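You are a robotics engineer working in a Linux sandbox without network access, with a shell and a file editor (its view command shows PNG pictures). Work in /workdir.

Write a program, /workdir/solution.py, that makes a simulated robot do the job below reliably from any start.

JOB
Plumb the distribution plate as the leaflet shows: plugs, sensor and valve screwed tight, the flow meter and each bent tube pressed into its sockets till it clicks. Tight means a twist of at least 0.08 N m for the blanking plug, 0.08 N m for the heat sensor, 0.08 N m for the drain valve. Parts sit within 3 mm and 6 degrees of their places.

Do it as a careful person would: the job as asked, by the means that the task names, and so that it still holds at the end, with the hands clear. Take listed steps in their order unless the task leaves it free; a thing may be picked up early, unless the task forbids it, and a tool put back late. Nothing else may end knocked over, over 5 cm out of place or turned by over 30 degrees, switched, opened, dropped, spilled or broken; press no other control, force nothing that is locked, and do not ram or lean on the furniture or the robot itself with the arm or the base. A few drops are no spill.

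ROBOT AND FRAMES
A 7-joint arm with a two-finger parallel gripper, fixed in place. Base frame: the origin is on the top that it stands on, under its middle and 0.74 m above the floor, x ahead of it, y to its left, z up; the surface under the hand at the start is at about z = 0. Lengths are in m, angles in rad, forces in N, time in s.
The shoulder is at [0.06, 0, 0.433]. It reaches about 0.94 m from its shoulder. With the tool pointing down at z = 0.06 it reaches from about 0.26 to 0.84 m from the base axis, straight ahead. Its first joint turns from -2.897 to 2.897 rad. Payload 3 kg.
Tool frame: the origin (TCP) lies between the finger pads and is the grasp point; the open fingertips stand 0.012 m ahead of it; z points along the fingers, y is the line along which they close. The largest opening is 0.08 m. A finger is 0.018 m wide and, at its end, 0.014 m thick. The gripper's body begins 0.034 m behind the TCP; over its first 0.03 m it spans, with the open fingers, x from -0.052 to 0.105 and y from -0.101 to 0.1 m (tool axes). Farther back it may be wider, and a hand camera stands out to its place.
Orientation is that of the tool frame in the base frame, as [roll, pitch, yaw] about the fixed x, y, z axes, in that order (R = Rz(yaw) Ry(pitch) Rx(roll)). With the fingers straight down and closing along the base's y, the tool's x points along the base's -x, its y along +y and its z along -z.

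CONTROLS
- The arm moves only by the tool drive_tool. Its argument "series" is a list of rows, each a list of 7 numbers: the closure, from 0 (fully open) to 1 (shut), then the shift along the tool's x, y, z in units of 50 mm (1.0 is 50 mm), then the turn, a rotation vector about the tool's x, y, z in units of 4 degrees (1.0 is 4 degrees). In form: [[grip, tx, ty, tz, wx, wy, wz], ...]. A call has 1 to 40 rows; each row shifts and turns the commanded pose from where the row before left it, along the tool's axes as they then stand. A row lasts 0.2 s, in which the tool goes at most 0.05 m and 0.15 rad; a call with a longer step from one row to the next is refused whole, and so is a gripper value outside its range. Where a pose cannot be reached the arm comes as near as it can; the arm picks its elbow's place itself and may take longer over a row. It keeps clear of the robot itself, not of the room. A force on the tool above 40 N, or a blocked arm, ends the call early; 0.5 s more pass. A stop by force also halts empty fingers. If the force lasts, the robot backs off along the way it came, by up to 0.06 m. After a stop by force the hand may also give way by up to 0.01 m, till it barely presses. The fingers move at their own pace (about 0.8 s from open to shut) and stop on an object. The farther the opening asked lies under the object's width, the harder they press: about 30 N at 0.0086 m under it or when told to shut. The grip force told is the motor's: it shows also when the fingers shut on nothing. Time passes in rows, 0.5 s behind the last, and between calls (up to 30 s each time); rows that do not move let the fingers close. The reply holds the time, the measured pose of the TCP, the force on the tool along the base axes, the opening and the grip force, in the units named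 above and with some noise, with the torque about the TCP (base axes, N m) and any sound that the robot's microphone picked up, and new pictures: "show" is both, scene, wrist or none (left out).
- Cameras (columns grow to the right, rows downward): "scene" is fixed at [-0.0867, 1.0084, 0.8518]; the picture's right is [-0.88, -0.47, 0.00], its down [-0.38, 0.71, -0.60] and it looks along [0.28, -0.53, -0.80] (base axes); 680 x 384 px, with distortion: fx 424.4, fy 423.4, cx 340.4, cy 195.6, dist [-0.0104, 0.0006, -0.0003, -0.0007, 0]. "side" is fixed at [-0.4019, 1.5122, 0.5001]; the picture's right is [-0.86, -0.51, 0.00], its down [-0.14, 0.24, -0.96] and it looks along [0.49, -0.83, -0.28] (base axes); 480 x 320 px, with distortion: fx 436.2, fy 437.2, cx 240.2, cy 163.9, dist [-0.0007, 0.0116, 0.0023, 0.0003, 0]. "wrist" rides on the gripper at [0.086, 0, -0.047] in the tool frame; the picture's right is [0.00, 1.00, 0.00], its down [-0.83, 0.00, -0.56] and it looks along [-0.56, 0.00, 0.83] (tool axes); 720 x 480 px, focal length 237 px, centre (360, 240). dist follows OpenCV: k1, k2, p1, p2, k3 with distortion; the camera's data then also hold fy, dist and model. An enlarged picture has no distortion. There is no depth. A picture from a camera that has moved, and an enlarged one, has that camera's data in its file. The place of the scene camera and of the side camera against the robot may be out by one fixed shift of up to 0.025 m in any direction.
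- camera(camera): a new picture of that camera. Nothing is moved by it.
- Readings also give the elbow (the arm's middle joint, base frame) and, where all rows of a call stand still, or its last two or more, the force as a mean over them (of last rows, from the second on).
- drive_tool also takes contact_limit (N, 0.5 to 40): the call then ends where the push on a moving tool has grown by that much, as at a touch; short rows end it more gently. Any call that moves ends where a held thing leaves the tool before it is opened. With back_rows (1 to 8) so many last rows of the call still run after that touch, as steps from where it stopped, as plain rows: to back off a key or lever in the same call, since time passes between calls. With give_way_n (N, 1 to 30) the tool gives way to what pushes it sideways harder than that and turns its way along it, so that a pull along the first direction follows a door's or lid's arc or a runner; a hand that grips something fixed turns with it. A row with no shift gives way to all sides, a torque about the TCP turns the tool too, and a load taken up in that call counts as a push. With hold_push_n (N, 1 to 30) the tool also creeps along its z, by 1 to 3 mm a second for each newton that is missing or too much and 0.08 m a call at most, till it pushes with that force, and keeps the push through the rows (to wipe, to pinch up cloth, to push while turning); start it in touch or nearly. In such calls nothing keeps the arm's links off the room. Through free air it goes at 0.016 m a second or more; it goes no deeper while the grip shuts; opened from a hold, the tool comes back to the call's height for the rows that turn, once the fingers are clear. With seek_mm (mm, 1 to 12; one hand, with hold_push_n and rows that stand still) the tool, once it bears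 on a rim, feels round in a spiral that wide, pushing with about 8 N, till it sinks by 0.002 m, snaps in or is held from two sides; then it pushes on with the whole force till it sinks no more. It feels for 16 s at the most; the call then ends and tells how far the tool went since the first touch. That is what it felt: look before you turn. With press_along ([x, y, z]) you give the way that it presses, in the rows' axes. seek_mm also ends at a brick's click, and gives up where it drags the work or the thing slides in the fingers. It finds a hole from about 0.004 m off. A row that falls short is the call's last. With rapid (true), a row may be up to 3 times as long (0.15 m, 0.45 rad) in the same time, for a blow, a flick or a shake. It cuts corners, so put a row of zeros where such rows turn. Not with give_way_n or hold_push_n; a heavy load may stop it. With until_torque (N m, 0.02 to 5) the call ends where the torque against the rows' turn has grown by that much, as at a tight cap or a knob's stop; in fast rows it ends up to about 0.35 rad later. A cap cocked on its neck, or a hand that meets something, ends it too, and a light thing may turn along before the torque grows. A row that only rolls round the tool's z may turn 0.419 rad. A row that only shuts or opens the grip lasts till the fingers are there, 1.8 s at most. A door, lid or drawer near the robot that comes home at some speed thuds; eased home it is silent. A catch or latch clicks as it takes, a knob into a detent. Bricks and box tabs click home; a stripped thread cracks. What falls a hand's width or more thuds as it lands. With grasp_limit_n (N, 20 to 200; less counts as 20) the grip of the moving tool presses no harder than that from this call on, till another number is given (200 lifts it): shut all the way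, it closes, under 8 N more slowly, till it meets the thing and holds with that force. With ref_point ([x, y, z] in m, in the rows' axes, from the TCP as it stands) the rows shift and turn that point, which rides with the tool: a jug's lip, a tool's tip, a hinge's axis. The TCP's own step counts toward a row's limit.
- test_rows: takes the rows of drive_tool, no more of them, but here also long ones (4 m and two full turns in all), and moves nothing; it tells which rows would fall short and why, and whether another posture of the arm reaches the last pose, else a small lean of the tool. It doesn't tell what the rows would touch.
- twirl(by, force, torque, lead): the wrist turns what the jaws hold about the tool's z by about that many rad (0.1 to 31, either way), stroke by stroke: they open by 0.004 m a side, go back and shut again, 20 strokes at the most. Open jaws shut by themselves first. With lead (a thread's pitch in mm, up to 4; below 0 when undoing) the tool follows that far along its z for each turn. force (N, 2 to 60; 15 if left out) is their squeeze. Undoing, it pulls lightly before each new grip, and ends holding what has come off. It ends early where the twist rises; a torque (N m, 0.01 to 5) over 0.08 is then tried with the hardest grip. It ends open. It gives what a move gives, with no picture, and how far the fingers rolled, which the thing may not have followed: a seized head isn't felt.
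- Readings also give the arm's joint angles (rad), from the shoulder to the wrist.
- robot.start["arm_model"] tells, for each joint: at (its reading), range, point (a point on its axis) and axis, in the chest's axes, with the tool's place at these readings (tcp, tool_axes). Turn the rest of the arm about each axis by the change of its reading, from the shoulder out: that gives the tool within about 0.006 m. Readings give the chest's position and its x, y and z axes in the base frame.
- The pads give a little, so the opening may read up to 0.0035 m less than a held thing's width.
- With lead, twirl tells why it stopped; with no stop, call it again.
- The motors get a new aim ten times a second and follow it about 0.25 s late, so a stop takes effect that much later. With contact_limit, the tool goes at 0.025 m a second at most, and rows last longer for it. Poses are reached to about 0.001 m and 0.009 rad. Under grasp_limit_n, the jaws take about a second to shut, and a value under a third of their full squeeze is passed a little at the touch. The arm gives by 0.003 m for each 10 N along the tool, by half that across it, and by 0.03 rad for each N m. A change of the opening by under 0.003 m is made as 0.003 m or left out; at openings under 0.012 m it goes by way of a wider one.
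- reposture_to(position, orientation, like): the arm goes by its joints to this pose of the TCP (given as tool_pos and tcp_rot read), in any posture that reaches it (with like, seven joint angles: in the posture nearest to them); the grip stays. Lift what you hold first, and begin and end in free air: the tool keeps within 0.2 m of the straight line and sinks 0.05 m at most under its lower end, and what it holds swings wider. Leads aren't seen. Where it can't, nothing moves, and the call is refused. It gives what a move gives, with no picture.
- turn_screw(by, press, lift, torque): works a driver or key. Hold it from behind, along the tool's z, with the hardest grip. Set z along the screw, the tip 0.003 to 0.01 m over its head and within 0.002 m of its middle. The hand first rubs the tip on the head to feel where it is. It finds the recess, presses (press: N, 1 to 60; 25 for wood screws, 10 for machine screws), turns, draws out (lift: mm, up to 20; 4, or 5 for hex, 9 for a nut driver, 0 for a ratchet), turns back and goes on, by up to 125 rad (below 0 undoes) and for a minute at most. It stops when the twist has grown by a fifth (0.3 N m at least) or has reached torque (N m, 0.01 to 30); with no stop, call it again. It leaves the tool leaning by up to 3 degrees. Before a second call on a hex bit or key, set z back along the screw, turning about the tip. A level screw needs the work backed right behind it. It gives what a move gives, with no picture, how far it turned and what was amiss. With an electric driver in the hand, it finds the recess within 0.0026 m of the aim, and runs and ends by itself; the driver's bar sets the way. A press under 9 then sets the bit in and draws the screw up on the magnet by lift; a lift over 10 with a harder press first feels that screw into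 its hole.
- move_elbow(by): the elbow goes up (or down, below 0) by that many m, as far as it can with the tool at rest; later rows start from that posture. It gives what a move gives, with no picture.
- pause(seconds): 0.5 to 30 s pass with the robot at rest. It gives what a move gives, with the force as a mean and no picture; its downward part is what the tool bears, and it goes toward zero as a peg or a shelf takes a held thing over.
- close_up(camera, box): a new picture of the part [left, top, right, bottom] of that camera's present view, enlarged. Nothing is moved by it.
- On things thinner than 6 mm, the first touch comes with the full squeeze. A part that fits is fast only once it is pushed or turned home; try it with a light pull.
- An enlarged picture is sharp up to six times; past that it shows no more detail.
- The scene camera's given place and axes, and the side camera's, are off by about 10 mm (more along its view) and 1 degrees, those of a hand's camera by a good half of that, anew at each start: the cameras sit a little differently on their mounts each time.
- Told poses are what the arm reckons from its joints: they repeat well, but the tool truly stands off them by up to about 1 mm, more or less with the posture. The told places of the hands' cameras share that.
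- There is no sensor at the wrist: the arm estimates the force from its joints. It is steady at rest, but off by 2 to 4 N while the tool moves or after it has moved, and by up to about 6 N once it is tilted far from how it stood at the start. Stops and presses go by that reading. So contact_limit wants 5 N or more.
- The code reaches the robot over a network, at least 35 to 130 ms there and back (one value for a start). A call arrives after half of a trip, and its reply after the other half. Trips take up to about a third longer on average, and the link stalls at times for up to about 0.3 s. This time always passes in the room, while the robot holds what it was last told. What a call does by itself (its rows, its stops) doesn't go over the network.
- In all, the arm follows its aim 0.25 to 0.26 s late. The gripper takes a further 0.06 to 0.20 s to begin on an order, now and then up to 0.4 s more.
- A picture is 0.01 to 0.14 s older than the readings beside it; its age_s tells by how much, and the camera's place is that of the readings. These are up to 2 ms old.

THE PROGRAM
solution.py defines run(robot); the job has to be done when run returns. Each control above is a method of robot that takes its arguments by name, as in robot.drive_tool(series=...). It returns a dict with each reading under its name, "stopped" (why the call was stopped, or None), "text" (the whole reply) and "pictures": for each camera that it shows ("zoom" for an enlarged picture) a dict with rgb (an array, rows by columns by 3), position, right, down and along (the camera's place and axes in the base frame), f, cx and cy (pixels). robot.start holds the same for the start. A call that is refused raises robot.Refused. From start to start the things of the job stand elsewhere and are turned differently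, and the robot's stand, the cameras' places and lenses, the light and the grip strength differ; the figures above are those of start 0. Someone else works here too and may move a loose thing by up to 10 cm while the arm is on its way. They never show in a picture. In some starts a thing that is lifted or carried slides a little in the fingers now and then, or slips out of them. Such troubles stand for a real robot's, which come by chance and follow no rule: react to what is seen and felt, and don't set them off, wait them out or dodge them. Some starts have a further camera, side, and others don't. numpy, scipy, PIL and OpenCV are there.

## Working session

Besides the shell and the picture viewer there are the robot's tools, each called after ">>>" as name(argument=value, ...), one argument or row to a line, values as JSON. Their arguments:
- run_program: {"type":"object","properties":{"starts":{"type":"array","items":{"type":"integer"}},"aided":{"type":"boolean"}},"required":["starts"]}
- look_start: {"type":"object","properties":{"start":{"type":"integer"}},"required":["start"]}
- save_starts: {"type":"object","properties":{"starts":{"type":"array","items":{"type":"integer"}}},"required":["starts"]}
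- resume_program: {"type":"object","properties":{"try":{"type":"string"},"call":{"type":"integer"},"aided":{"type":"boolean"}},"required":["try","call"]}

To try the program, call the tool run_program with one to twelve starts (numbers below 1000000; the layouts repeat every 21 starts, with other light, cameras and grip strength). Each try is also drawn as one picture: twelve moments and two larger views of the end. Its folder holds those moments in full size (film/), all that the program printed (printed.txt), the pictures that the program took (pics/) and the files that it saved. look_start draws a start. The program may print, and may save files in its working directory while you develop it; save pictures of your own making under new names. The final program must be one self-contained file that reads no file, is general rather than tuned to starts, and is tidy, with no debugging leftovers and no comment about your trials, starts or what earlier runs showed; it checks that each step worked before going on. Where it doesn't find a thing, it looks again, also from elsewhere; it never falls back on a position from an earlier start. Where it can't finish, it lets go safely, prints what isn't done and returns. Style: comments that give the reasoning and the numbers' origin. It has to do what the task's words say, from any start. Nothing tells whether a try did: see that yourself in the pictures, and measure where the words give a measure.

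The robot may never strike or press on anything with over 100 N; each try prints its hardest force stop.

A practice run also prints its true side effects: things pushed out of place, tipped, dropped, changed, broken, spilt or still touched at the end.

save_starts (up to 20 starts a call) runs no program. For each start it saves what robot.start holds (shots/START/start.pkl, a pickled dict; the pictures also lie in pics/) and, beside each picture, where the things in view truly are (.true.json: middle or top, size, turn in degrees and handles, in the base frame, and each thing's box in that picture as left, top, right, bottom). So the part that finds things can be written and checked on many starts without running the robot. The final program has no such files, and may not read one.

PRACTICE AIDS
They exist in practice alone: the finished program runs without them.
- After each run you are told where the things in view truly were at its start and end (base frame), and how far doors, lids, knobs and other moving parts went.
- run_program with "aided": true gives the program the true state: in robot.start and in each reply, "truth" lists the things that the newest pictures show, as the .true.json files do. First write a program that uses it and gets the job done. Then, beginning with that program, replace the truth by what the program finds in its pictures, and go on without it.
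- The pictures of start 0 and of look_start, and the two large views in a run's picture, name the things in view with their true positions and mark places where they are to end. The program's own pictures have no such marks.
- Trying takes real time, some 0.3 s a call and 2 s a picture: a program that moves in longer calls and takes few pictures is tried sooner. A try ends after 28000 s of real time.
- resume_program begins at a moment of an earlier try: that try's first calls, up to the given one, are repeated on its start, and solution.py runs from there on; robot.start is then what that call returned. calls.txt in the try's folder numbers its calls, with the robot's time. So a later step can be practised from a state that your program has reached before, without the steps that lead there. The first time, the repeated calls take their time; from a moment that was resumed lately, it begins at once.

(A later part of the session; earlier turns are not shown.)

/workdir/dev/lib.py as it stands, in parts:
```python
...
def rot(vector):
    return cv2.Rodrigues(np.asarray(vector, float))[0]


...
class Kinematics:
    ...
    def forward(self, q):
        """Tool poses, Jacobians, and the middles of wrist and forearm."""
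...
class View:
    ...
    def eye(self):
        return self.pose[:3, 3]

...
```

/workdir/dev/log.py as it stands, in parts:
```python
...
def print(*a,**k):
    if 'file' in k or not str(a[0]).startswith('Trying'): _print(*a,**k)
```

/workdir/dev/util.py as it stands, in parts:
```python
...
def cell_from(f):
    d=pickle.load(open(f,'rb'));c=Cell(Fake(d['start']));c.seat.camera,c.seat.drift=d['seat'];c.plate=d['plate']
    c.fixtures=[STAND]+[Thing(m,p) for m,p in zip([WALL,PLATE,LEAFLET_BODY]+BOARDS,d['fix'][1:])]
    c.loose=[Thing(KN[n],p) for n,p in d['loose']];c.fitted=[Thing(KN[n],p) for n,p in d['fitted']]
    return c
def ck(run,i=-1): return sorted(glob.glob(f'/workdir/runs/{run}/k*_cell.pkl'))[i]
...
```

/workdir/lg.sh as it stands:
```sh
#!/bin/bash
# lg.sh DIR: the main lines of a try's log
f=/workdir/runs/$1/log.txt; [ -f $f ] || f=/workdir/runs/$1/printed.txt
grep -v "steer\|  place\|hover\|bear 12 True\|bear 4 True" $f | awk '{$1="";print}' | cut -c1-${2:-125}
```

```bash
cd /workdir/dev; python3 - <<'EOF'
from util import *
c=cell_from(ck('030_start52'));j=c.arm.joints;print(j.low,j.high)
q=np.zeros((1,7));print(j.forward(q)[0][0],j.forward(q)[2])
R,p=np.eye(3),np.zeros(3)
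for i in range(7):
    print(i+1,R@j.axes[i],(R@j.points[i]+p)*1e3);pt=R@j.points[i]+p;R=R@rot(j.axes[i]*-j.at[i]);p=pt-R@j.points[i]
EOF
cd ..; for s in 44 57; do ./lg.sh 030_start$s 170 | grep -B12 -A9 "white tube does not sit" | cut -c1-150 | head -44; done
```

```text
[-2.86 -1.73 -2.86  0.1  -2.86 -0.58 -3.65] [2.86 1.73 2.86 3.04 2.86 3.12 2.08]
[[ 1.   -0.    0.   -0.03]
 [ 0.    1.   -0.    0.  ]
 [-0.    0.    1.    1.34]
 [ 0.    0.    0.    1.  ]] [[[0.06 0.   1.13]
  [0.08 0.   1.02]]]
1 [0. 0. 1.] [ 59.9   0.  432.9]
2 [-0.  1.  0.] [ 59.9   0.  432.9]
3 [-0.  0.  1.] [ 59.88   0.03 748.91]
4 [0. 1. 0.] [142.36   0.05 748.98]
5 [-0. -0.  1.] [  59.81    0.04 1133.03]
6 [-0.  1.  0.] [  59.81    0.04 1133.03]
7 [ 0. -0.  1.] [ -28.14    0.02 1240.03]
 1489 took call 617 w 12.6 short [-0.2 0. -0.26]
 1495 inhand 0.67 #0 [0.82 0.62] [17. 12.] shift [0.5 0.1 0.1] rot [-1. -0.3 -0.1] err [ 0. -0.7 -1.3] tilt 0.9/1
 1499 inhand 0.69 #0 [0.8 0.71] [16. 12.] shift [0.2 0.2 0.2] rot [-0.7 -0.5 -0. ] err [-0.5 -0.6 -1.4] tilt 0.3/0
 1518 bear 28 True [ 2.1 -2.3 6. ] z 0.6
 1525 SEAT blue -0.4 err [-0.4 0.3 -1.2] tilt 0.0/0 call 649
 1534 inspect white 0.57 [520.08 -54.06 23.65] lean 4 err [ 0.1 -0.1 -2.5] tilt 3.8/0
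 1534 plan white 0.11 t3/0 hold [-0. 0. 40.] True
 1550 took call 666 w 12.6 short [0.05 0. 0.13]
 1556 inhand 0.64 #0 [0.83 0.63] [11. 11.] shift [-0. 0.1 0.1] rot [-3.1 0.5 0.1] err [-0.7 -0.2 -2. ] tilt 3.2/3
 1560 inhand 0.64 #0 [0.78 0.69] [11. 11.] shift [-0. 0.1 -0. ] rot [-3.1 1. 0.2] err [ 0.2 -0.4 -2.3] tilt 0.4/1
 1586 bear 28 True [-7.6 -5. 20.7] z 0.2
 1593 SEAT white 2.3 err [-0.2 -0. -2.3] tilt 0.0/0 call 705
 1593 EXC call 705 the white tube does not sit at its place |
 1601 inspect white 0.60 [548.27 164.5 52.41] lean 2 err [ 0.3 -1.5 -1.8] tilt 2.2/0
 1601 plan white 0.02 t2/2 hold [-0. 0. 40.] True
 1615 took call 722 w 12.6 short [-0.19 0. -0.18]
 1628 bear 28 False [-12.4 -4.2 32.5] z 0.0
 1638 SEAT white 0.6 err [ 0.3 -1.5 -1.8] tilt 2.2/0 call 742
 1647 inspect red 0.81 [365.66 257.67 23.52] lean 0 err [-0.3 -0.3 -1.6] tilt 0.1/0
 1647 plan red 0.09 t0/0 hold [ 0. 0. 40.] True
 1661 took call 759 w 12.9 short [0.54 0. 0.39]
 1667 inhand 0.73 #0 [0.89 0.7 ] [16. 11.] shift [-0.3 0.1 0.1] rot [-0. -0.5 0. ] err [-0.1 -0.6 -1.9] tilt 0.7/1
 1920 took call 751 w 12.6 short [ 0.08 0. -0.04]
 1926 inhand 0.67 #0 [0.79 0.68] [15. 12.] shift [0.3 0.1 0.3] rot [1.2 0.2 0. ] err [ 0.3 -0.5 -1.8] tilt 0.9/1
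 1930 inhand 0.68 #0 [0.78 0.73] [14. 12.] shift [0.2 0.2 0.5] rot [0.9 0.4 0. ] err [ 0.2 0.3 -1.6] tilt 0.4/0
 1955 bear 28 True [ 1.1 -1.7 -1. ] z 0.2
 1961 SEAT blue 0.0 err [ 0.5 -0. -1.3] tilt 0.0/0 call 788
 1970 inspect white 0.58 [ 487.34 -401.47 24.34] lean 2 err [-0.7 -0.5 -1.8] tilt 2.0/0
 1970 plan white 0.10 t2/0 hold [-0. 0. 40.] True
 1984 took call 805 w 12.4 short [0.12 0. 0.33]
 1989 inhand 0.64 #0 [0.82 0.66] [ 9. 11.] shift [-0.4 0. -0.3] rot [-0.5 0.3 0.1] err [-0. -0.6 -1.3] tilt 0.5/0
 1992 inhand 0.68 #0 [0.88 0.68] [ 9. 11.] shift [-0.6 0.1 -0.1] rot [-0.6 0.9 0.1] err [ 0.1 -0. -1.7] tilt 0.5/0
 2023 bear 28 True [-8.1 4.6 17.5] z 0.4
 2031 SEAT white 2.7 err [ 0.5 0.1 -2.2] tilt 0.0/0 call 849
 2031 EXC call 849 the white tube does not sit at its place |
 2039 inspect white 0.62 [ 504.89 -270.32 52.1 ] lean 0 err [-0.1 -0.3 -2.1] tilt 0.0/0
 2039 plan white 0.00 t0/0 hold [-0. 0. 40.] True
 2053 took call 866 w 12.4 short [0.21 0. 0.24]
 2064 bear 28 False [-12.5 7.9 30.5] z 0.2
 2074 SEAT white 2.4 err [-0.1 -0.3 -2.1] tilt 0.0/0 call 885
 2074 EXC call 885 the white tube does not sit at its place |
 2083 inspect white 0.61 [ 504.28 -270.56 52.2 ] lean 0 err [-0.7 -0.6 -2. ] tilt 0.0/0
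 2083 plan white 0.05 t0/0 hold [-0. 0. 40.] True
 2098 took call 902 w 12.4 short [-0.19 0. 0.02]
 2110 bear 28 False [-10.9 5.5 30.1] z 0.2
 2120 SEAT white 1.0 err [-0.7 -0.6 -2. ] tilt 0.0/0 call 921
 2131 inspect red 0.79 [332.52 -85.73 23.52] lean 0 err [ 0.5 -0.7 -1.6] tilt 0.1/0
 2131 plan red 0.46 t0/0 hold [ 0. 0. 40.] True
 2144 took call 938 w 13.0 short [0.42 0. 0.47]
 2152 inhand 0.67 #0 [0.8 0.71] [12. 11.] shift [ 0.2 0.1 -0.1] rot [ 0.3 -0.1 0. ] err [ 0.5 0.2 -0.7] tilt 0.6/0
```

```bash
cd /workdir; ls; wc -l src/*.py; cat build.sh; cat src/10_base.py src/15_plan.py
```

```text
base_dev.py
build.sh
cache
dev
lg.sh
mont.py
pics
res.sh
runs
shots
solution.py
src
start0
tab.py
   104 src/10_base.py
    20 src/15_plan.py
   142 src/20_arm.py
   277 src/30_view.py
   157 src/35_shape.py
    68 src/38_track.py
   145 src/40_parts.py
    92 src/45_world.py
   237 src/50_find.py
   140 src/55_motion.py
   128 src/60_sight.py
   109 src/65_stock.py
   343 src/70_grasp.py
   404 src/80_work.py
  2366 total
#!/bin/bash
# build.sh [dev file]: concatenates the sources, optionally with a development tail
cd /workdir
if [ -n "$1" ]; then cat src/*.py dev/exp_head.py "$@" > solution.py; else cat src/*.py > solution.py; fi
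cat src/*.py > dev/lib.py
python3 -m py_compile solution.py && rm -rf __pycache__
python3 dev/check.py dev/lib.py
from collections import namedtuple
from functools import cached_property

import cv2
import numpy as np
from scipy.linalg import block_diag
from scipy.ndimage import maximum_filter
from scipy.optimize import least_squares
from scipy.spatial import ConvexHull
from scipy.spatial.transform import Rotation

# ------------------------------------------------------------------------------------------------
# Frames. A pose is a 4 x 4 matrix; lengths are in m, angles in rad.
# ------------------------------------------------------------------------------------------------

X, Y, Z = np.eye(3)
DEG = np.pi / 180


def frame(R=np.eye(3), p=(0, 0, 0)):
    T = np.eye(4)
    T[:3, :3], T[:3, 3] = R, p
    return T


def inv(T):
    return frame(T[:3, :3].T, -T[:3, :3].T @ T[:3, 3])


def put(T, points):
    return np.asarray(points) @ T[:3, :3].T + T[:3, 3]


def carry(poses, points):
    """The points under each of many poses."""
    return np.asarray(points) @ poses[:, :3, :3].transpose(0, 2, 1) + poses[:, None, :3, 3]


def rot(vector):
    return cv2.Rodrigues(np.asarray(vector, float))[0]


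def rotvec(R):
    return Rotation.from_matrix(R).as_rotvec()


def nudge(step):
    """The pose made of a shift and a rotation vector."""
    return frame(rot(step[3:6]), step[:3])


def shifted(T, by):
    return frame(T[:3, :3], T[:3, 3] + by)


def unit(v):
    return v / np.maximum(np.linalg.norm(v, axis=-1, keepdims=True), 1e-12)


def length(v):
    return np.sqrt(np.einsum('...i,...i', v, v))


def wrap(angle):
    return (angle + np.pi) % (2 * np.pi) - np.pi


def swing(a, b):
    """The smallest rotation that takes direction a to direction b."""
    axis = np.cross(a, b)
    return rot(unit(axis) * np.arctan2(length(axis), a @ b))


def lean(T, axis=2):
    """How far one of the pose's axes is from pointing straight up."""
    return np.arccos(np.clip(T[2, axis], -1, 1))


def apart(A, B):
    """Distance and angle between two poses."""
    return length(A[:3, 3] - B[:3, 3]), length(rotvec(A[:3, :3].T @ B[:3, :3]))


def hand_down(heading):
    """Fingers straight down, with the hand's camera looking toward the heading."""
    return rot(Z * heading) @ np.diag([-1.0, 1.0, -1.0])


def batches(rows, size):
    return [rows[i:i + size] for i in range(0, len(rows), size)]


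def spread_out(points, order, gap, most):
    """The first of the points in the given order that are at least gap apart."""
    chosen = []
    while len(order) and len(chosen) < most:
        chosen.append(order[0])
        order = order[length(points[order] - points[order[0]]) > gap]
    return np.array(chosen, int)


class Trouble(Exception):
    """A step did not go as planned; the caller looks again and tries anew."""


# ------------------------------------------------------------------------------------------------
# The plate. Its frame lies on the table under its middle: x runs along the columns and y along the
# rows of the leaflet's view from above. Sizes were triangulated from pictures of the hand's camera.
# ------------------------------------------------------------------------------------------------

PITCH = 0.05
PLATE_TOP, PORT_TOP, SOCKET_TOP = 0.026, 0.033, 0.041
SOCKET_RADIUS, PORT_RADIUS = 0.011, 0.0103
CHANNEL_HALF_WIDTH = 0.0085
PORTS = [(0, 0), (2, 0), (3, 0), (5, 0), (5, 3)]
NODES = [(c, r) for c in range(6) for r in range(4) if (c, r) not in [(1, 2), (2, 1), (4, 1)]]
CHANNELS = [((0, 3), (0, 2)), ((1, 3), (2, 3)), ((3, 3), (2, 2)), ((4, 3), (5, 3)), ((5, 3), (5, 2)),
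            ((3, 2), (4, 2)), ((0, 1), (0, 0)), ((1, 1), (3, 1)), ((1, 0), (3, 0)), ((4, 0), (5, 0)),
            ((5, 0), (5, 1))]


def node(column_row, z=0.0):
    return np.array([(column_row[0] - 2.5) * PITCH, (column_row[1] - 1.5) * PITCH, z])
```

```bash
cd /workdir; cat src/20_arm.py src/55_motion.py
```

```text
# ------------------------------------------------------------------------------------------------
# The arm
# ------------------------------------------------------------------------------------------------

SHOULDER = np.array([0.06, 0.0])
OPEN = 0.08                         # the gripper's largest opening
SPIN_LOW, SPIN_HIGH = -2.07, 3.64   # heading of the hand against the arm's own, from the last joint's range


def polar(T):
    """A hand pose as radius, bearing and height about the shoulder, tilt vector and spin."""
    x, y = T[:2, 3] - SHOULDER
    bearing = np.arctan2(y, x)
    R = rot(-Z * bearing) @ T[:3, :3]
    tilt = swing(-Z, R[:, 2])
    back = -(tilt.T @ R)[:, 0]
    middle = (SPIN_LOW + SPIN_HIGH) / 2
    spin = middle + wrap(np.arctan2(back[1], back[0]) - middle)
    return np.array([np.hypot(x, y), bearing, T[2, 3], *rotvec(tilt)[:2], spin])


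def from_polar(c):
    R = rot(Z * c[1]) @ rot([c[3], c[4], 0]) @ hand_down(c[5])
    return frame(R, [*(SHOULDER + c[0] * np.array([np.cos(c[1]), np.sin(c[1])])), c[2]])


def arc(A, B):
    """Poses from A to B round the shoulder, so that neither the body nor the wrist's stop is crossed."""
    a, b = polar(A), polar(B)
    n = int(max(abs(b[1] - a[1]) / 0.35, abs(b[5] - a[5]) / 0.8, length(b[3:5] - a[3:5]) / 0.5)) + 1
    return [from_polar(a + (b - a) * k / n) for k in range(1, n)] + [B]


class Kinematics:
    """The arm's joints after robot.start['arm_model'], for many poses at once."""

    def __init__(self, start):
        model, chest = start['arm_model'], np.array(start['chest position'])
        self.at, self.axes = np.array(model['at']), unit(np.array(model['axis']))
        self.points = np.array(model['point']) + chest
        self.low, self.high = np.array(model['range']).T
        self.tool = frame(np.array(model['tool_axes']).T, np.array(model['tcp']) + chest)

    def forward(self, q):
        """Tool poses, Jacobians, and the middles of wrist and forearm."""
        R, p = np.tile(np.eye(3), (len(q), 1, 1)), np.zeros((len(q), 3))
        axes, points = [], []
        for i in range(7):
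            axes.append(R @ self.axes[i])
            points.append(R @ self.points[i] + p)
            R = R @ Rotation.from_rotvec(np.outer(q[:, i] - self.at[i], self.axes[i])).as_matrix()
            p = points[-1] - R @ self.points[i]
        T = np.tile(np.eye(4), (len(q), 1, 1))
        T[:, :3, :3], T[:, :3, 3] = R @ self.tool[:3, :3], R @ self.tool[:3, 3] + p
        J = np.stack([np.c_[np.cross(a, T[:, :3, 3] - b), a] for a, b in zip(axes, points)], 2)
        return T, J, np.stack([points[4], 0.7 * points[4] + 0.3 * points[3]], 1)

    def solve(self, poses, like=None):
        """Postures for the poses (elbow up, or like the given one), and their room to the joints' stops.

        The room is below 0 where no posture was found.
        """
        poses = np.asarray(poses)
        q = np.zeros((len(poses), 7)) + ([0, 0.3, 0, 2.3, 0, 0.7, 0] if like is None else like)
        if like is None:
            c = np.array([polar(T) for T in poses])
            q[:, 0], q[:, 6] = c[:, 1], -c[:, 5]
        # Joints 3 and 5 are dear, so that the elbow leaves the arm's plane only where it has to.
        ease = np.array([1, 1, 0.15, 1, 0.5, 1, 1])
        for _ in range(25):
            T, J, _ = self.forward(q)
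            turn = Rotation.from_matrix(poses[:, :3, :3] @ T[:, :3, :3].transpose(0, 2, 1)).as_rotvec()
            error = np.c_[poses[:, :3, 3] - T[:, :3, 3], turn]
            WJt = (J * ease).transpose(0, 2, 1)
            step = (WJt @ np.linalg.solve(J @ WJt + 1e-4 * np.eye(6), error[..., None]))[..., 0]
            q = np.clip(q + step * np.minimum(1, 0.4 / (abs(step).max(1, keepdims=True) + 1e-9)), self.low, self.high)
        room = np.minimum(q - self.low, self.high - q).min(1)
        return q, np.where(length(error) < 0.002, room, -1)

    def reach_folded(self, poses):
        """Which poses close to the body are reached with the elbow swung out, as the robot does by itself."""
        c = np.array([polar(T) for T in poses])
        side = np.sign(c[:, 5] - (SPIN_LOW + SPIN_HIGH) / 2)       # the one that unwinds the last joint
        like = [0, -0.55, 0, 2.9, 0, 0.5, 0] + np.outer(side, [1.4, 0, -2.0, 0, -1.7, 0, 1.1])
        like[:, [0, 6]] += c[:, [1, 5]] * [1, -1]
        return (self.solve(poses, like)[1] >= 0) & (c[:, 0] > 0.205)


class Arm:
    """Turns poses into the robot's rows. Each move starts from the measured pose, so errors do not add up."""

    def __init__(self, robot):
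        self.robot = robot
        self.joints = Kinematics(robot.start)
        self.opening, self.sounds = OPEN, []
        self.note(robot.start)

    def note(self, reply):
        self.reply = reply
        self.pose = frame(Rotation.from_euler('xyz', reply['tcp_rot']).as_matrix(), reply['tool_pos'])
        self.force, self.width = np.array(reply['ft_force']), reply['grip_width']
        self.posture = np.array(reply['joint angles'])
        self.sounds += [line for line in reply['text'].splitlines() if line.startswith('heard')]
        return reply

    def rows(self, poses, step=0.045, turn=0.14):
        rows, A = [], self.pose
        for B in poses:
            shift, spin = B[:3, 3] - A[:3, 3], rotvec(A[:3, :3].T @ B[:3, :3])
            n = int(np.ceil(max(length(shift) / step, length(spin) / turn)))
            for k in range(n):
                R = A[:3, :3] @ rot(spin * k / n)
                rows.append([1 - self.opening / OPEN, *(R.T @ shift / n / 0.05), *(spin / n / (4 * DEG))])
            A = B
        return np.array(rows).tolist()

    def follow(self, poses, step=0.045, rest=1, **options):
        """Goes straight from pose to pose. Tells whether the whole way was gone."""
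        rows = self.rows(poses, step) + [[1 - self.opening / OPEN] + [0.0] * 6] * rest
        return not any(self.note(self.robot.drive_tool(series=some, **options))['stopped'] for some in batches(rows, 40))

    def reaches(self, poses):
        try:
            rows = self.rows(poses, 0.12, 0.5)
            return not rows or 'fall short' not in self.robot.test_rows(series=rows)['text']
        except self.robot.Refused:
            return False

    def reposture(self, T, posture):
        """Goes to T by the joints. Tells whether it got there."""
        angles = Rotation.from_matrix(T[:3, :3]).as_euler('xyz')
        try:
            self.note(self.robot.reposture_to(position=T[:3, 3].tolist(), orientation=angles.tolist(),
                                              like=posture.tolist()))
        except self.robot.Refused:
            return False
        return not self.reply['stopped']

    def grip(self, opening):
        self.opening = float(np.clip(opening, 0, OPEN))
        self.follow([])

# ------------------------------------------------------------------------------------------------
# Moving through free air
# ------------------------------------------------------------------------------------------------

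NO_LOAD = np.zeros((0, 3))
FINGER_SKIN = Shape(fingers(0.01)).skin(0.005)
PALM_SKIN = np.concatenate([skin[(skin[:, 2] > -0.065) == front] for front in (True, False)
                            for skin in [Shape(PALM).skin(0.01 if front else 0.02)]])


def finger_skin(opening):
    """Points on the fingers at an opening, or at each of many."""
    return FINGER_SKIN + np.multiply.outer(np.asarray(opening) / 2 - 0.005, np.sign(FINGER_SKIN[:, 1:2]) * Y)


def least_gap(things, hands, points, most=0.03):
    """For each hand pose, how near the points that ride on the hand come to anything."""
    hands = np.asarray(hands)
    return clearance(things, points @ hands[:, :3, :3].transpose(0, 2, 1) + hands[:, None, :3, 3], most).min(1)


def wrist_clear(arm, things, postures):
    """Whether wrist and forearm, which reach up to 0.1 m from their middles, touch nothing.

    The robot keeps them off its own stand by itself.
    """
    return clearance([thing for thing in things if thing is not STAND], arm.joints.forward(postures)[2], 0.11).min(1) > 0.1


def room_at(arm, things, hands):
    """The joints' room at each pose of the hand; below 0 where the arm cannot be, and little where it has to fold."""
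    hands = np.asarray(hands)
    postures, room = arm.joints.solve(hands)
    room = np.where(wrist_clear(arm, things, postures), room, -1)
    near = (room < 0.05) & (length(hands[:, :2, 3] - SHOULDER) < 0.33)
    if near.any():
        room[near] = np.where(arm.joints.reach_folded(hands[near]), 0.05, room[near])
    return room


def between(poses, gap=0.02):
    """Poses along straight moves, so close that no point of the hand jumps by much more than gap."""
    dense = [poses[0]]
    for A, B in zip(poses, poses[1:]):
        shift, turn = B[:3, 3] - A[:3, 3], rotvec(B[:3, :3] @ A[:3, :3].T)
        n = int((length(shift) + 0.12 * length(turn)) / gap) + 1
        dense += [frame(rot(turn * k / n) @ A[:3, :3], A[:3, 3] + shift * k / n) for k in range(1, n + 1)]
    return dense


def way_up(arm, things, T, height):
    """Two poses on the way from T to the height: straight up as far as the arm can, then to where it has room."""
    column = [shifted(T, Z * rise) for rise in np.arange(height - T[2, 3], 0, -0.02)] + [T]
    inward = np.r_[unit(T[:2, 3] - SHOULDER), 0] * np.sign(0.55 - polar(T)[0])      # the arm is at ease 0.55 m out
    level = [shifted(column[0], inward * s) for s in np.arange(0, 0.17, 0.02)]
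    top = column[np.argmax(np.r_[room_at(arm, things, column)[:-1], 0] >= 0)]
    return top, level[np.argmax(arm.joints.solve(level)[1] > 0.03)]


def passable(things, poses, points):
    """Whether a short way is clear, or at least hardly narrower than at its first pose."""
    gaps = least_gap(things, between(poses, 0.01), points)
    return gaps.min() > min(0.002, gaps[0] - 0.001)


def cross_over(arm, goal, things, load):
    """Takes the hand up, over and down to the goal, by the lowest way that is clear. Tells whether there is one.

    A carried part stays low, so that it would not fall far; the empty hand stays above the tallest
    part, since parts may have been moved since they were seen.
    """
    points = np.r_[PALM_SKIN, finger_skin(arm.width), load]
    hanging = max(-(points @ T[2, :3]).min() for T in (arm.pose, goal))
    lowest = hanging + (0.05 if len(load) else 0.12)
    for height in np.arange(max(lowest, min(arm.pose[2, 3], goal[2, 3])), 0.5, 0.02):
        (top, here), (over, there) = way_up(arm, things, arm.pose, height), way_up(arm, things, goal, height)
        (final,), room = arm.joints.solve([there])
        if room[0] < 0 or not (passable(things, [arm.pose, top, here], points) and passable(things, [goal, over, there], points)):
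            continue
        # Rows are the more exact way, but they let the elbow wander; a move by the joints puts it back.
        (now,), _ = arm.joints.solve([here], arm.posture)
        swept = np.linspace(now, final, int(abs(final - now).sum() / 0.06) + 2)
        by_joints = (least_gap(things, arm.joints.forward(swept)[0], points).min() >= 0.025 and
                     wrist_clear(arm, things, swept).all())
        if by_joints and not len(load) and go_by_joints(arm, [top, here], there, final, [over, goal]):
            return True
        path = [here, *arc(here, there)]
        if (least_gap(things, between(path), points).min() >= 0.015 and room_at(arm, things, between(path, 0.06)).min() >= 0
                and arm.reaches([top, *path, over, goal])):
            go(arm, [top, *path, over, goal])
            return True
        if by_joints and len(load) and go_by_joints(arm, [top, here], there, final, [over, goal]):
            return True
    return False


def travel(arm, goal, things, load=NO_LOAD):
    """Takes the hand, with the points of its load, to the goal; if need be by way of a pose high in the arm's middle."""
    if cross_over(arm, goal, things, load):
        return
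    for pose in arm.pose, goal:
        middle = from_polar([0.45, polar(pose)[1], 0.38, 0, 0, (SPIN_LOW + SPIN_HIGH) / 2])
        if cross_over(arm, middle, things, load) and cross_over(arm, goal, things, load):
            return
    raise Trouble('there is no clear way to a pose')


def go(arm, poses, step=0.045, rest=1):
    """A move that nothing is expected to stop."""
    if not arm.follow(poses, step, rest):
        raise Trouble(f"the arm was stopped: {arm.reply['stopped']}")


def go_by_joints(arm, up, there, posture, down):
    if apart(up[-1], arm.pose)[0] > 0.002:
        go(arm, up)
    if not arm.reposture(there, posture):
        return False
    if apart(down[-1], there)[0] > 0.002:
        if not arm.reaches(down):
            raise Trouble('a pose is out of reach')
        go(arm, down)
    return True


def feel(arm, pose, limit=10):
    """Goes slowly to the pose, and stops at a touch. Tells whether it got there.

    The force reading jumps by some N when the arm sets off, so only a second stop at the same place counts.
    """
    last = np.inf
    for _ in range(5):
        if arm.follow([pose], 0.003, contact_limit=limit):
            return True
        left = apart(arm.pose, pose)[0]
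        if left > last - 0.001:
            break
        last = left
    return False
```

```bash
cd /workdir; cat src/70_grasp.py
```

```text
# ------------------------------------------------------------------------------------------------
# Choosing how to hold a part. Costs are in rough units of one extra move of a part.
# ------------------------------------------------------------------------------------------------

PLAY = 0.004            # on either side of a part between the open fingers
STANDOFF = 0.05         # the hand comes and goes straight along its fingers for this far
MOST_TILT = 65 * DEG
STROKE = 60 * DEG       # one turn of the hand in screwing; short enough for the port next to the robot's stand
TIP_GAP, PALM_GAP = 0.0012, 0.0035      # arm and sight err by about 1 mm; the palm's shape is less sure
PALM_CORNERS = PALM_SKIN[ConvexHull(PALM_SKIN).vertices]
IN_THE_WAY = 1.2        # the cost of clearing one loose part away first
# Where on the pads a hold may lie (tool x and z), and the cost. The corners reach what lies flat.
PAD_SPOTS = [(0, 0.003, 0), (0, 0.0075, 0.1), (0.006, 0.0085, 0.3), (-0.006, 0.0085, 0.3)]

Grip = namedtuple('Grip', 'hand hold width rough')          # the hand and the hold in the part's frame
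Move = namedtuple('Move', 'part cost leaving grip turn goal blockers')      # leaving is the goal's share of the cost


def mouth(kind):
    """The height of the holes' rims over a seated part's feet."""
    return (PORT_TOP if kind.screwed else SOCKET_TOP) - SEATED


def hand_skin(openings):
    """Points on the hand at each opening, and the gap that each point should keep."""
    tips = finger_skin(openings)
    points = np.concatenate([tips, np.broadcast_to(PALM_SKIN, (len(tips), *PALM_SKIN.shape))], 1)
    return points, np.r_[np.full(tips.shape[1], TIP_GAP), np.full(len(PALM_SKIN), PALM_GAP)]


def backed(hands, by=STANDOFF):
    return hands @ frame(p=-Z * by)


def lifted(poses, by):
    return frame(p=Z * by) @ poses


def ride(poses, points):
    """Each set of points under its own pose."""
    return points @ poses[:, :3, :3].transpose(0, 2, 1) + poses[:, None, :3, 3]


def tilt(hands):
    return np.arccos(np.clip(-hands[..., 2, 2], -1, 1))


def squeeze(slack, ample=0.004):
    """The cost of a narrow margin; no margin at all rules a pose out."""
    return np.where(slack < 0, np.inf, 0.4 * (1 - np.minimum(slack / ample, 1)) ** 2)


def leaning(ups, widths):
    """The tilts of hands, given the third rows of their poses; endless if too great or if the hand is in the table."""
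    angle = np.arccos(np.clip(-ups[:, 2], -1, 1))
    tip = ups[:, 3] + 0.012 * ups[:, 2] - 0.009 * abs(ups[:, 0]) - (widths / 2 + PLAY + 0.014) * abs(ups[:, 1])
    angle[(angle > MOST_TILT) | (tip < TIP_GAP)] = np.inf
    for some in batches(np.flatnonzero(np.isfinite(angle)), 10000):
        angle[some[(ups[some, :3] @ PALM_CORNERS.T).min(1) + ups[some, 3] < PALM_GAP]] = np.inf
    return angle


class Grips:
    """All ways to take a part where it is: its holds, with the hand at any pitch and any spot of the pads.

    A round part counts as lying in any of its turns, which begin with a level x axis. Rolls and pitches
    are tried in steps; offset moves them on by parts of a step, to find a grip that lies in between.
    """

    def __init__(self, part, offset=(0, 0)):
        kind, self.part, self.turns = part.model, part, np.eye(4)[None]
        frames, widths, costs = (np.array(column) for column in zip(*kind.holds))
        if kind.screwed:
            self.turns = frame(rot(Z * (np.arctan2(-part.pose[2, 0], part.pose[2, 1]) + offset[0] * 15 * DEG))) @ kind.turns
        elif kind is not METER:
            frames = frames @ frame(rot(X * offset[0] * ROLL_STEP))
        # To stand up what lies takes nearly all the pitch that the hand's shape allows.
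        step = 5 if lean(part.pose) > 10 * DEG else 7.5 if kind.screwed else 15
        pitches = (np.arange(0, 360, step) + offset[1] * step) * DEG
        ways = np.array([frame(rot(Y * pitch)) @ frame(p=[-x, 0, -z]) for pitch in pitches for x, z, _ in PAD_SPOTS])
        tilts = np.array([leaning((up @ frames @ ways).transpose(1, 0, 2).reshape(-1, 4), np.repeat(widths, len(ways)))
                          for up in (part.pose @ self.turns)[:, 2]])
        usable = np.flatnonzero(np.isfinite(tilts).any(0))
        holds, way = np.divmod(usable, len(ways))
        self.tilts, self.hands = tilts[:, usable], frames[holds] @ ways[way]
        self.holds, self.widths, self.rough = frames[holds], widths[holds], costs[holds] >= ROUGH
        self.levers = length((frames[holds, :3, 3] - kind.skin.mean(0))[:, :2])
        self.costs = costs[holds] + 3 * self.levers + np.array(PAD_SPOTS)[way % len(PAD_SPOTS), 2]
        self.kind, self.starts = kind, part.pose @ self.turns

    def __getitem__(self, i):
        return Grip(self.hands[i], self.holds[i], self.widths[i], self.rough[i])

    def axial(self):
        """The grips in which a roll of the hand turns the part about its own axis."""
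        return (tilt(self.hands) < DEG) & (length(self.hands[:, :2, 3]) < 0.001) & ~self.rough

    def fits(self, some):
        """Whether the hand gets round the part, and touches it with its pads only."""
        shut, wide = hand_skin(self.widths[some])[0], hand_skin(self.widths[some] + PLAY)[0]
        points = np.concatenate([ride(self.hands[some], shut), ride(backed(self.hands[some], 0.025), wide)], 1)
        return distance([Thing(self.kind, np.eye(4))], points, 0.001).min(1) > -0.0008

    def blindness(self, some):
        """From 0 to 1, how little the hand's camera sees of the part's feet."""
        rim = np.array([rot(Z * k * np.pi / 4) @ [0.0075, 0, 0.002] for k in range(8)])
        points = np.tile((self.kind.feet[:, None] + rim).reshape(-1, 3), (len(some), 1, 1))
        in_hand = ride(np.linalg.inv(self.hands[some]), points)
        eyes = np.broadcast_to(carry(self.hands[some], CAMERA[None, :3, 3]), points.shape)
        seen = ~self.kind.shape.hides(points.reshape(-1, 3), eyes).reshape(len(some), -1)
        ahead = put(inv(CAMERA), in_hand)
        seen &= (abs(ahead[..., :2]) * FOCAL < ahead[..., 2:] * (CENTRE - 15)).all(-1)
        for width in np.unique(self.widths[some]):
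            rows = self.widths[some] == width
            seen[rows] &= ~Shape(fingers(width)).hides(in_hand[rows].reshape(-1, 3), CAMERA[:3, 3]).reshape(rows.sum(), -1)
        # A foot seen from straight above tells little, even where nothing covers it.
        slant = length(unit(eyes - points)[..., :2])
        share = np.minimum((seen * np.minimum(slant / 0.3, 1)).reshape(len(some), -1, 8).sum(2) / 4, 1)
        return 1 - 0.85 * share.max(1) - 0.15 * share.min(1)


def access(cell, part, poses, hands, widths):
    """What it costs to take or leave the part at each pose with each hand, and which loose parts are in the way."""
    skin, margins = hand_skin(np.minimum(widths + 2 * cell.play, OPEN))
    others = [thing for thing in cell.loose if thing is not part]
    slack, loose_slack = np.full(len(hands), 0.004), np.full((len(hands), len(others)), 0.004)
    alive = np.arange(len(hands))
    for back, up in (0, 0), (STANDOFF, 0), (0, 0.025), (0, 0.06), (STANDOFF, 0.05):
        gaps = np.maximum(margins, 0.003) if back else margins * cell.caution
        points = ride(lifted(backed(hands[alive], back), up), skin[alive])
        slack[alive] = np.minimum(slack[alive], (clearance(cell.fixtures + cell.fitted, points, 0.008) - gaps).min(1))
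        points, alive = points[slack[alive] >= 0], alive[slack[alive] >= 0]
        if not len(alive):
            break
        # The part may touch its neighbours where it lies, but it must not be caught under one.
        load = carry(lifted(poses[alive], up / 2), part.model.skin[::3])
        for k, thing in enumerate(others):
            if length(hands[alive, :3, 3] - thing.pose[:3, 3]).min() < 0.35:
                near = np.minimum((distance([thing], points, 0.009) - gaps).min(1) - 0.001,
                                  3 * (distance([thing], load, 0.001).min(1) + 0.001))
                loose_slack[alive, k] = np.minimum(loose_slack[alive, k], near)
    room = np.full(len(hands), -1.0)
    if len(alive):
        stations = np.concatenate([hands[alive], backed(hands[alive]), lifted(backed(hands[alive]), 0.03)])
        room[alive] = room_at(cell.arm, cell.fixtures, stations).reshape(3, -1).min(0)
    blocked = loose_slack < 0
    slack = np.minimum(slack, np.where(blocked, 1, loose_slack).min(1, initial=1))
    clearing = np.where(blocked, [np.inf if thing in cell.waiting else IN_THE_WAY + 2 * lean(thing.model.rests[0]) for thing in others], 0).sum(1)
    shunned = sum((abs(hands - failed)[:, :3] < [0.25, 0.25, 0.25, 0.015]).all((1, 2)) for failed in cell.failed)
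    return (squeeze(slack) + squeeze(room - 0.04, 0.3) + clearing + 0.7 * shunned,
            [{thing for thing, flag in zip(others, row) if flag} for row in blocked])


def plan_move(cell, grips, goals, extra, limit, exact=False):
    """The cheapest way, under limit, to bring a part to one of the goals; None if there is none.

    extra is a further cost for each grip. An exact move wants an upright hand and the feet in sight.
    The grips are tried in the order of their tilts' cost, till the rest cannot beat the best so far.
    """
    part, starts = grips.part, grips.starts
    if not len(goals) or np.all(extra >= limit):
        return None
    ending = leaning(goals[0, 2] @ grips.hands, grips.widths)       # the goals differ in spot and heading only
    bound = grips.costs + extra + (1.0 if exact else 0.3) * ending + 0.3 * grips.tilts
    order = np.argsort(bound, axis=None)[:min(np.isfinite(bound).sum(), 9000)]
    best, ends = None, {}
    for turn, some in (np.unravel_index(chunk, bound.shape) for chunk in batches(order, 60)):
        if bound[turn[0], some[0]] >= limit:
            break
        costs = bound[turn, some] + (0.6 * grips.blindness(some) if exact else 0)
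        keep = (costs < limit) & grips.fits(some)
        if not keep.any():
            continue
        turn, some, costs = turn[keep], some[keep], costs[keep]
        taking, blockers = access(cell, part, starts[turn], starts[turn] @ grips.hands[some], grips.widths[some])
        for k in np.argsort(costs + taking):
            if costs[k] + taking[k] >= limit:
                break
            g = some[k]
            if g not in ends:
                leaving, more = access(cell, part, goals, goals @ grips.hands[g], np.full(len(goals), grips.widths[g]))
                if exact and grips.kind.screwed:        # a stroke takes the hand on through the goals before it
                    sweep = [np.arange(len(goals)) - k for k in range(round(STROKE * len(goals) / 2 / np.pi) + 1)]
                    leaving, more = leaving[sweep].max(0), [set().union(*(more[i] for i in row)) for row in zip(*sweep)]
                ends[g] = leaving.min(), goals[leaving.argmin()], more[leaving.argmin()]
            cost = costs[k] + taking[k] + ends[g][0]
            if cost < limit:
                best = Move(part, cost, ends[g][0], grips[g], grips.turns[turn[k]], ends[g][1], blockers[k] | ends[g][2])
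                limit = cost - 0.06
    return best


def open_spots(cell, part, count=2):
    """Spots of the table with much room round them, well within reach.

    A part that is only in the way leaves the best spot to the parts that have to be gripped anew.
    """
    size = part.model.size
    grid = np.array([[x, y, 0] for x in np.arange(-0.38, 0.5 - size, 0.02) for y in np.arange(size - 0.33, 0.33 - size, 0.02)])
    spots = put(cell.plate, grid) * [1, 1, 0]
    free = np.min([distance(cell.things(part), spots + Z * z, 0.25) for z in (0.01, 0.04, 0.08)], 0) - size
    remote = 0.6 * np.maximum(abs(length(spots[:, :2] - SHOULDER) - 0.53) - 0.1, 0) + 0.02 * length(spots - part.pose[:3, 3])
    if cell.waiting:
        free = np.minimum(free, length(spots - spots[np.argmax(np.minimum(free, 0.12) - remote)]) - size - 0.05)
    return spots[spread_out(spots, np.argsort(remote - np.minimum(free, 0.1)), 0.08, count)]


def parking(kind, pose, spots):
    """The pose, with the part's middle over each spot, at all headings."""
    pose = shifted(pose, -put(pose, kind.middle) * [1, 1, 0])
    return np.array([frame(rot(Z * k * np.pi / 6), spot) @ pose for spot in spots for k in range(12)])


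def on_table(kind, pose):
    return shifted(pose, -Z * put(pose, kind.skin)[:, 2].min())


def height_of_weight(kind, pose):
    return put(on_table(kind, pose), kind.skin.mean(0))[2]


def landings(kind, rest):
    """Poses in which a part can be let go so that it ends in the rest, each with a cost.

    The hand cannot pitch by a full quarter turn close to the table. So the part may still lean, by
    two thirds of the angle at which it would tip, and may fall the last few mm.
    """
    poses = [(rest, 0)]
    for side in 1, -1:
        for angle in side * np.array([3, 6, 12, 18]) * DEG:
            near, nearer = (height_of_weight(kind, rest @ frame(rot(X * angle * k))) for k in (1.6, 1.4))
            if near <= nearer:
                break
            poses.append((on_table(kind, rest @ frame(rot(X * angle))), 0.2 + 2 * abs(angle)))
    return sorted([(lifted(pose, drop), cost + 120 * drop) for pose, cost in poses for drop in (0, 0.003, 0.006)],
                  key=lambda row: row[1])


def plan_fitting(cell, grips, place):
    """The move that takes a part to its place at once, if one is to be had."""
    # A long tube that is pushed near one end does not click, and has to be gripped again.
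    extra = np.where(grips.axial(), 0, np.inf) if grips.kind.screwed else np.minimum(grips.levers / 0.07, 0.8) ** 2
    return plan_move(cell, grips, place @ grips.kind.turns, extra, 7, exact=True)


def plan_standing(cell, grips, limit=9):
    """A move that stands a part up at an open spot, if it can stand."""
    kind, best = grips.kind, None
    if lean(kind.rests[0]) < DEG and limit > 1:
        spots = open_spots(cell, grips.part)
        for pose, cost in landings(kind, kind.rests[0])[:1 if lean(grips.starts[0]) < 10 * DEG else None]:
            extra = np.where(grips.rough, np.inf, 1 + cost)
            best = plan_move(cell, grips, parking(kind, pose, spots), extra, best.cost - 0.1 if best else limit) or best
    return best


def plan_lying(cell, grips, limit, useful=lambda pose: True):
    """A move that lays a part down at an open spot, in a pose that is useful."""
    kind, now = grips.kind, on_table(grips.kind, grips.starts[0])
    rests = sorted([rest for rest in kind.rests if 60 * DEG < lean(rest) < 100 * DEG], key=lambda rest: -rest[2, :3] @ now[2, :3])
    options = [(pose, np.where(grips.rough, np.inf, 1.5 + cost)) for rest in rests[:2] for pose, cost in landings(kind, rest)]
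    if lean(now) < 120 * DEG and height_of_weight(kind, now) < height_of_weight(kind, rests[0]) + 0.008:
        options.insert(0, (lifted(now, 0.002), 1.5))
    spots, tries = open_spots(cell, grips.part, 3), 0
    for pose, extra in options:
        goals = parking(kind, pose, spots)
        while tries < 16 and (move := plan_move(cell, grips, goals, extra, limit)):
            if useful(move.goal):
                return move
            tries += 1
            goals = goals[(np.array([apart(goal, move.goal) for goal in goals]) > [0.07, 40 * DEG]).any(1)]
    return None


def ever_bolder(cell):
    """Offsets for the grips to try while no move is found; in the second round the hand keeps less room."""
    for cell.caution, cell.play in (1, PLAY), (0.2, 0.6 * PLAY):
        yield from [(0, 0), (0.5, 0), (0, 0.5), (0.5, 0.5)]


def plan_aside(cell, part):
    """A move that takes a part out of the way, if there is one."""
    for offset in ever_bolder(cell):
        grips = Grips(part, offset)
        if move := plan_standing(cell, grips) or plan_lying(cell, grips, 9):
            return move
    return None


def in_its_holes(kind, pose, place):
    feet = put(pose, kind.feet)[:, None] - put(place, kind.feet)
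    return length(feet).min(1).max() < mouth(kind) + 0.001 and lean(pose) < 10 * DEG


def plan_step(cell, part, place):
    """The next move toward fitting a part, if there is one: to its place, or to where it can be gripped better."""
    def grips_at(pose):
        grips = Grips(Thing(part.model, pose))
        grips.part = part
        return grips

    def useful(pose):
        settled = max(part.model.rests, key=lambda rest: rest[2, :3] @ pose[2, :3])
        pose = pose @ frame(swing(settled[2, :3], pose[2, :3]))
        grips = grips_at(on_table(part.model, pose))
        return lean(settled) < DEG or plan_standing(cell, grips, 4.5) or plan_fitting(cell, grips, place)

    for offset in ever_bolder(cell):
        grips = Grips(part, offset)
        if in_its_holes(part.model, part.pose, place):      # a push fit is pressed once more, and nearer its middle
            if move := (plan_fitting(cell, grips, place) if part.model.screwed else
                        plan_move(cell, grips, part.pose[None], 20 * grips.levers, 7)):
                return move
        direct = plan_fitting(cell, grips, place)
        parked = plan_standing(cell, grips, direct.cost - 0.1 if direct else 9)
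        if direct and parked:
            later = plan_fitting(cell, grips_at(parked.goal), place)
            if not later or parked.cost + later.cost > direct.cost:
                parked = None
        best = parked or direct
        if not best or best.blockers:       # getting it out as it lies may be easier than clearing the way
            parked = plan_lying(cell, grips, best.cost - best.leaving - 1.5 if best else 9, useful) or parked
        if parked or direct:
            return parked or direct
    return None


def first_move(cell, part, plan, waiting=()):
    """The planned move of the part, or the one that has to come before it since another part is in the way.

    A part that cannot be moved aside is planned round. Gives None if no move is left.
    """
    locate(cell, part)
    stuck = []
    while True:
        cell.waiting = [*waiting, *stuck]
        move = plan(cell, part)
        if not move or not move.blockers:
            return move
        stuck.append(max(move.blockers, key=lambda thing: thing.model.size))
        if move := first_move(cell, stuck[-1], plan_aside, [*waiting, part]):
            return move
```

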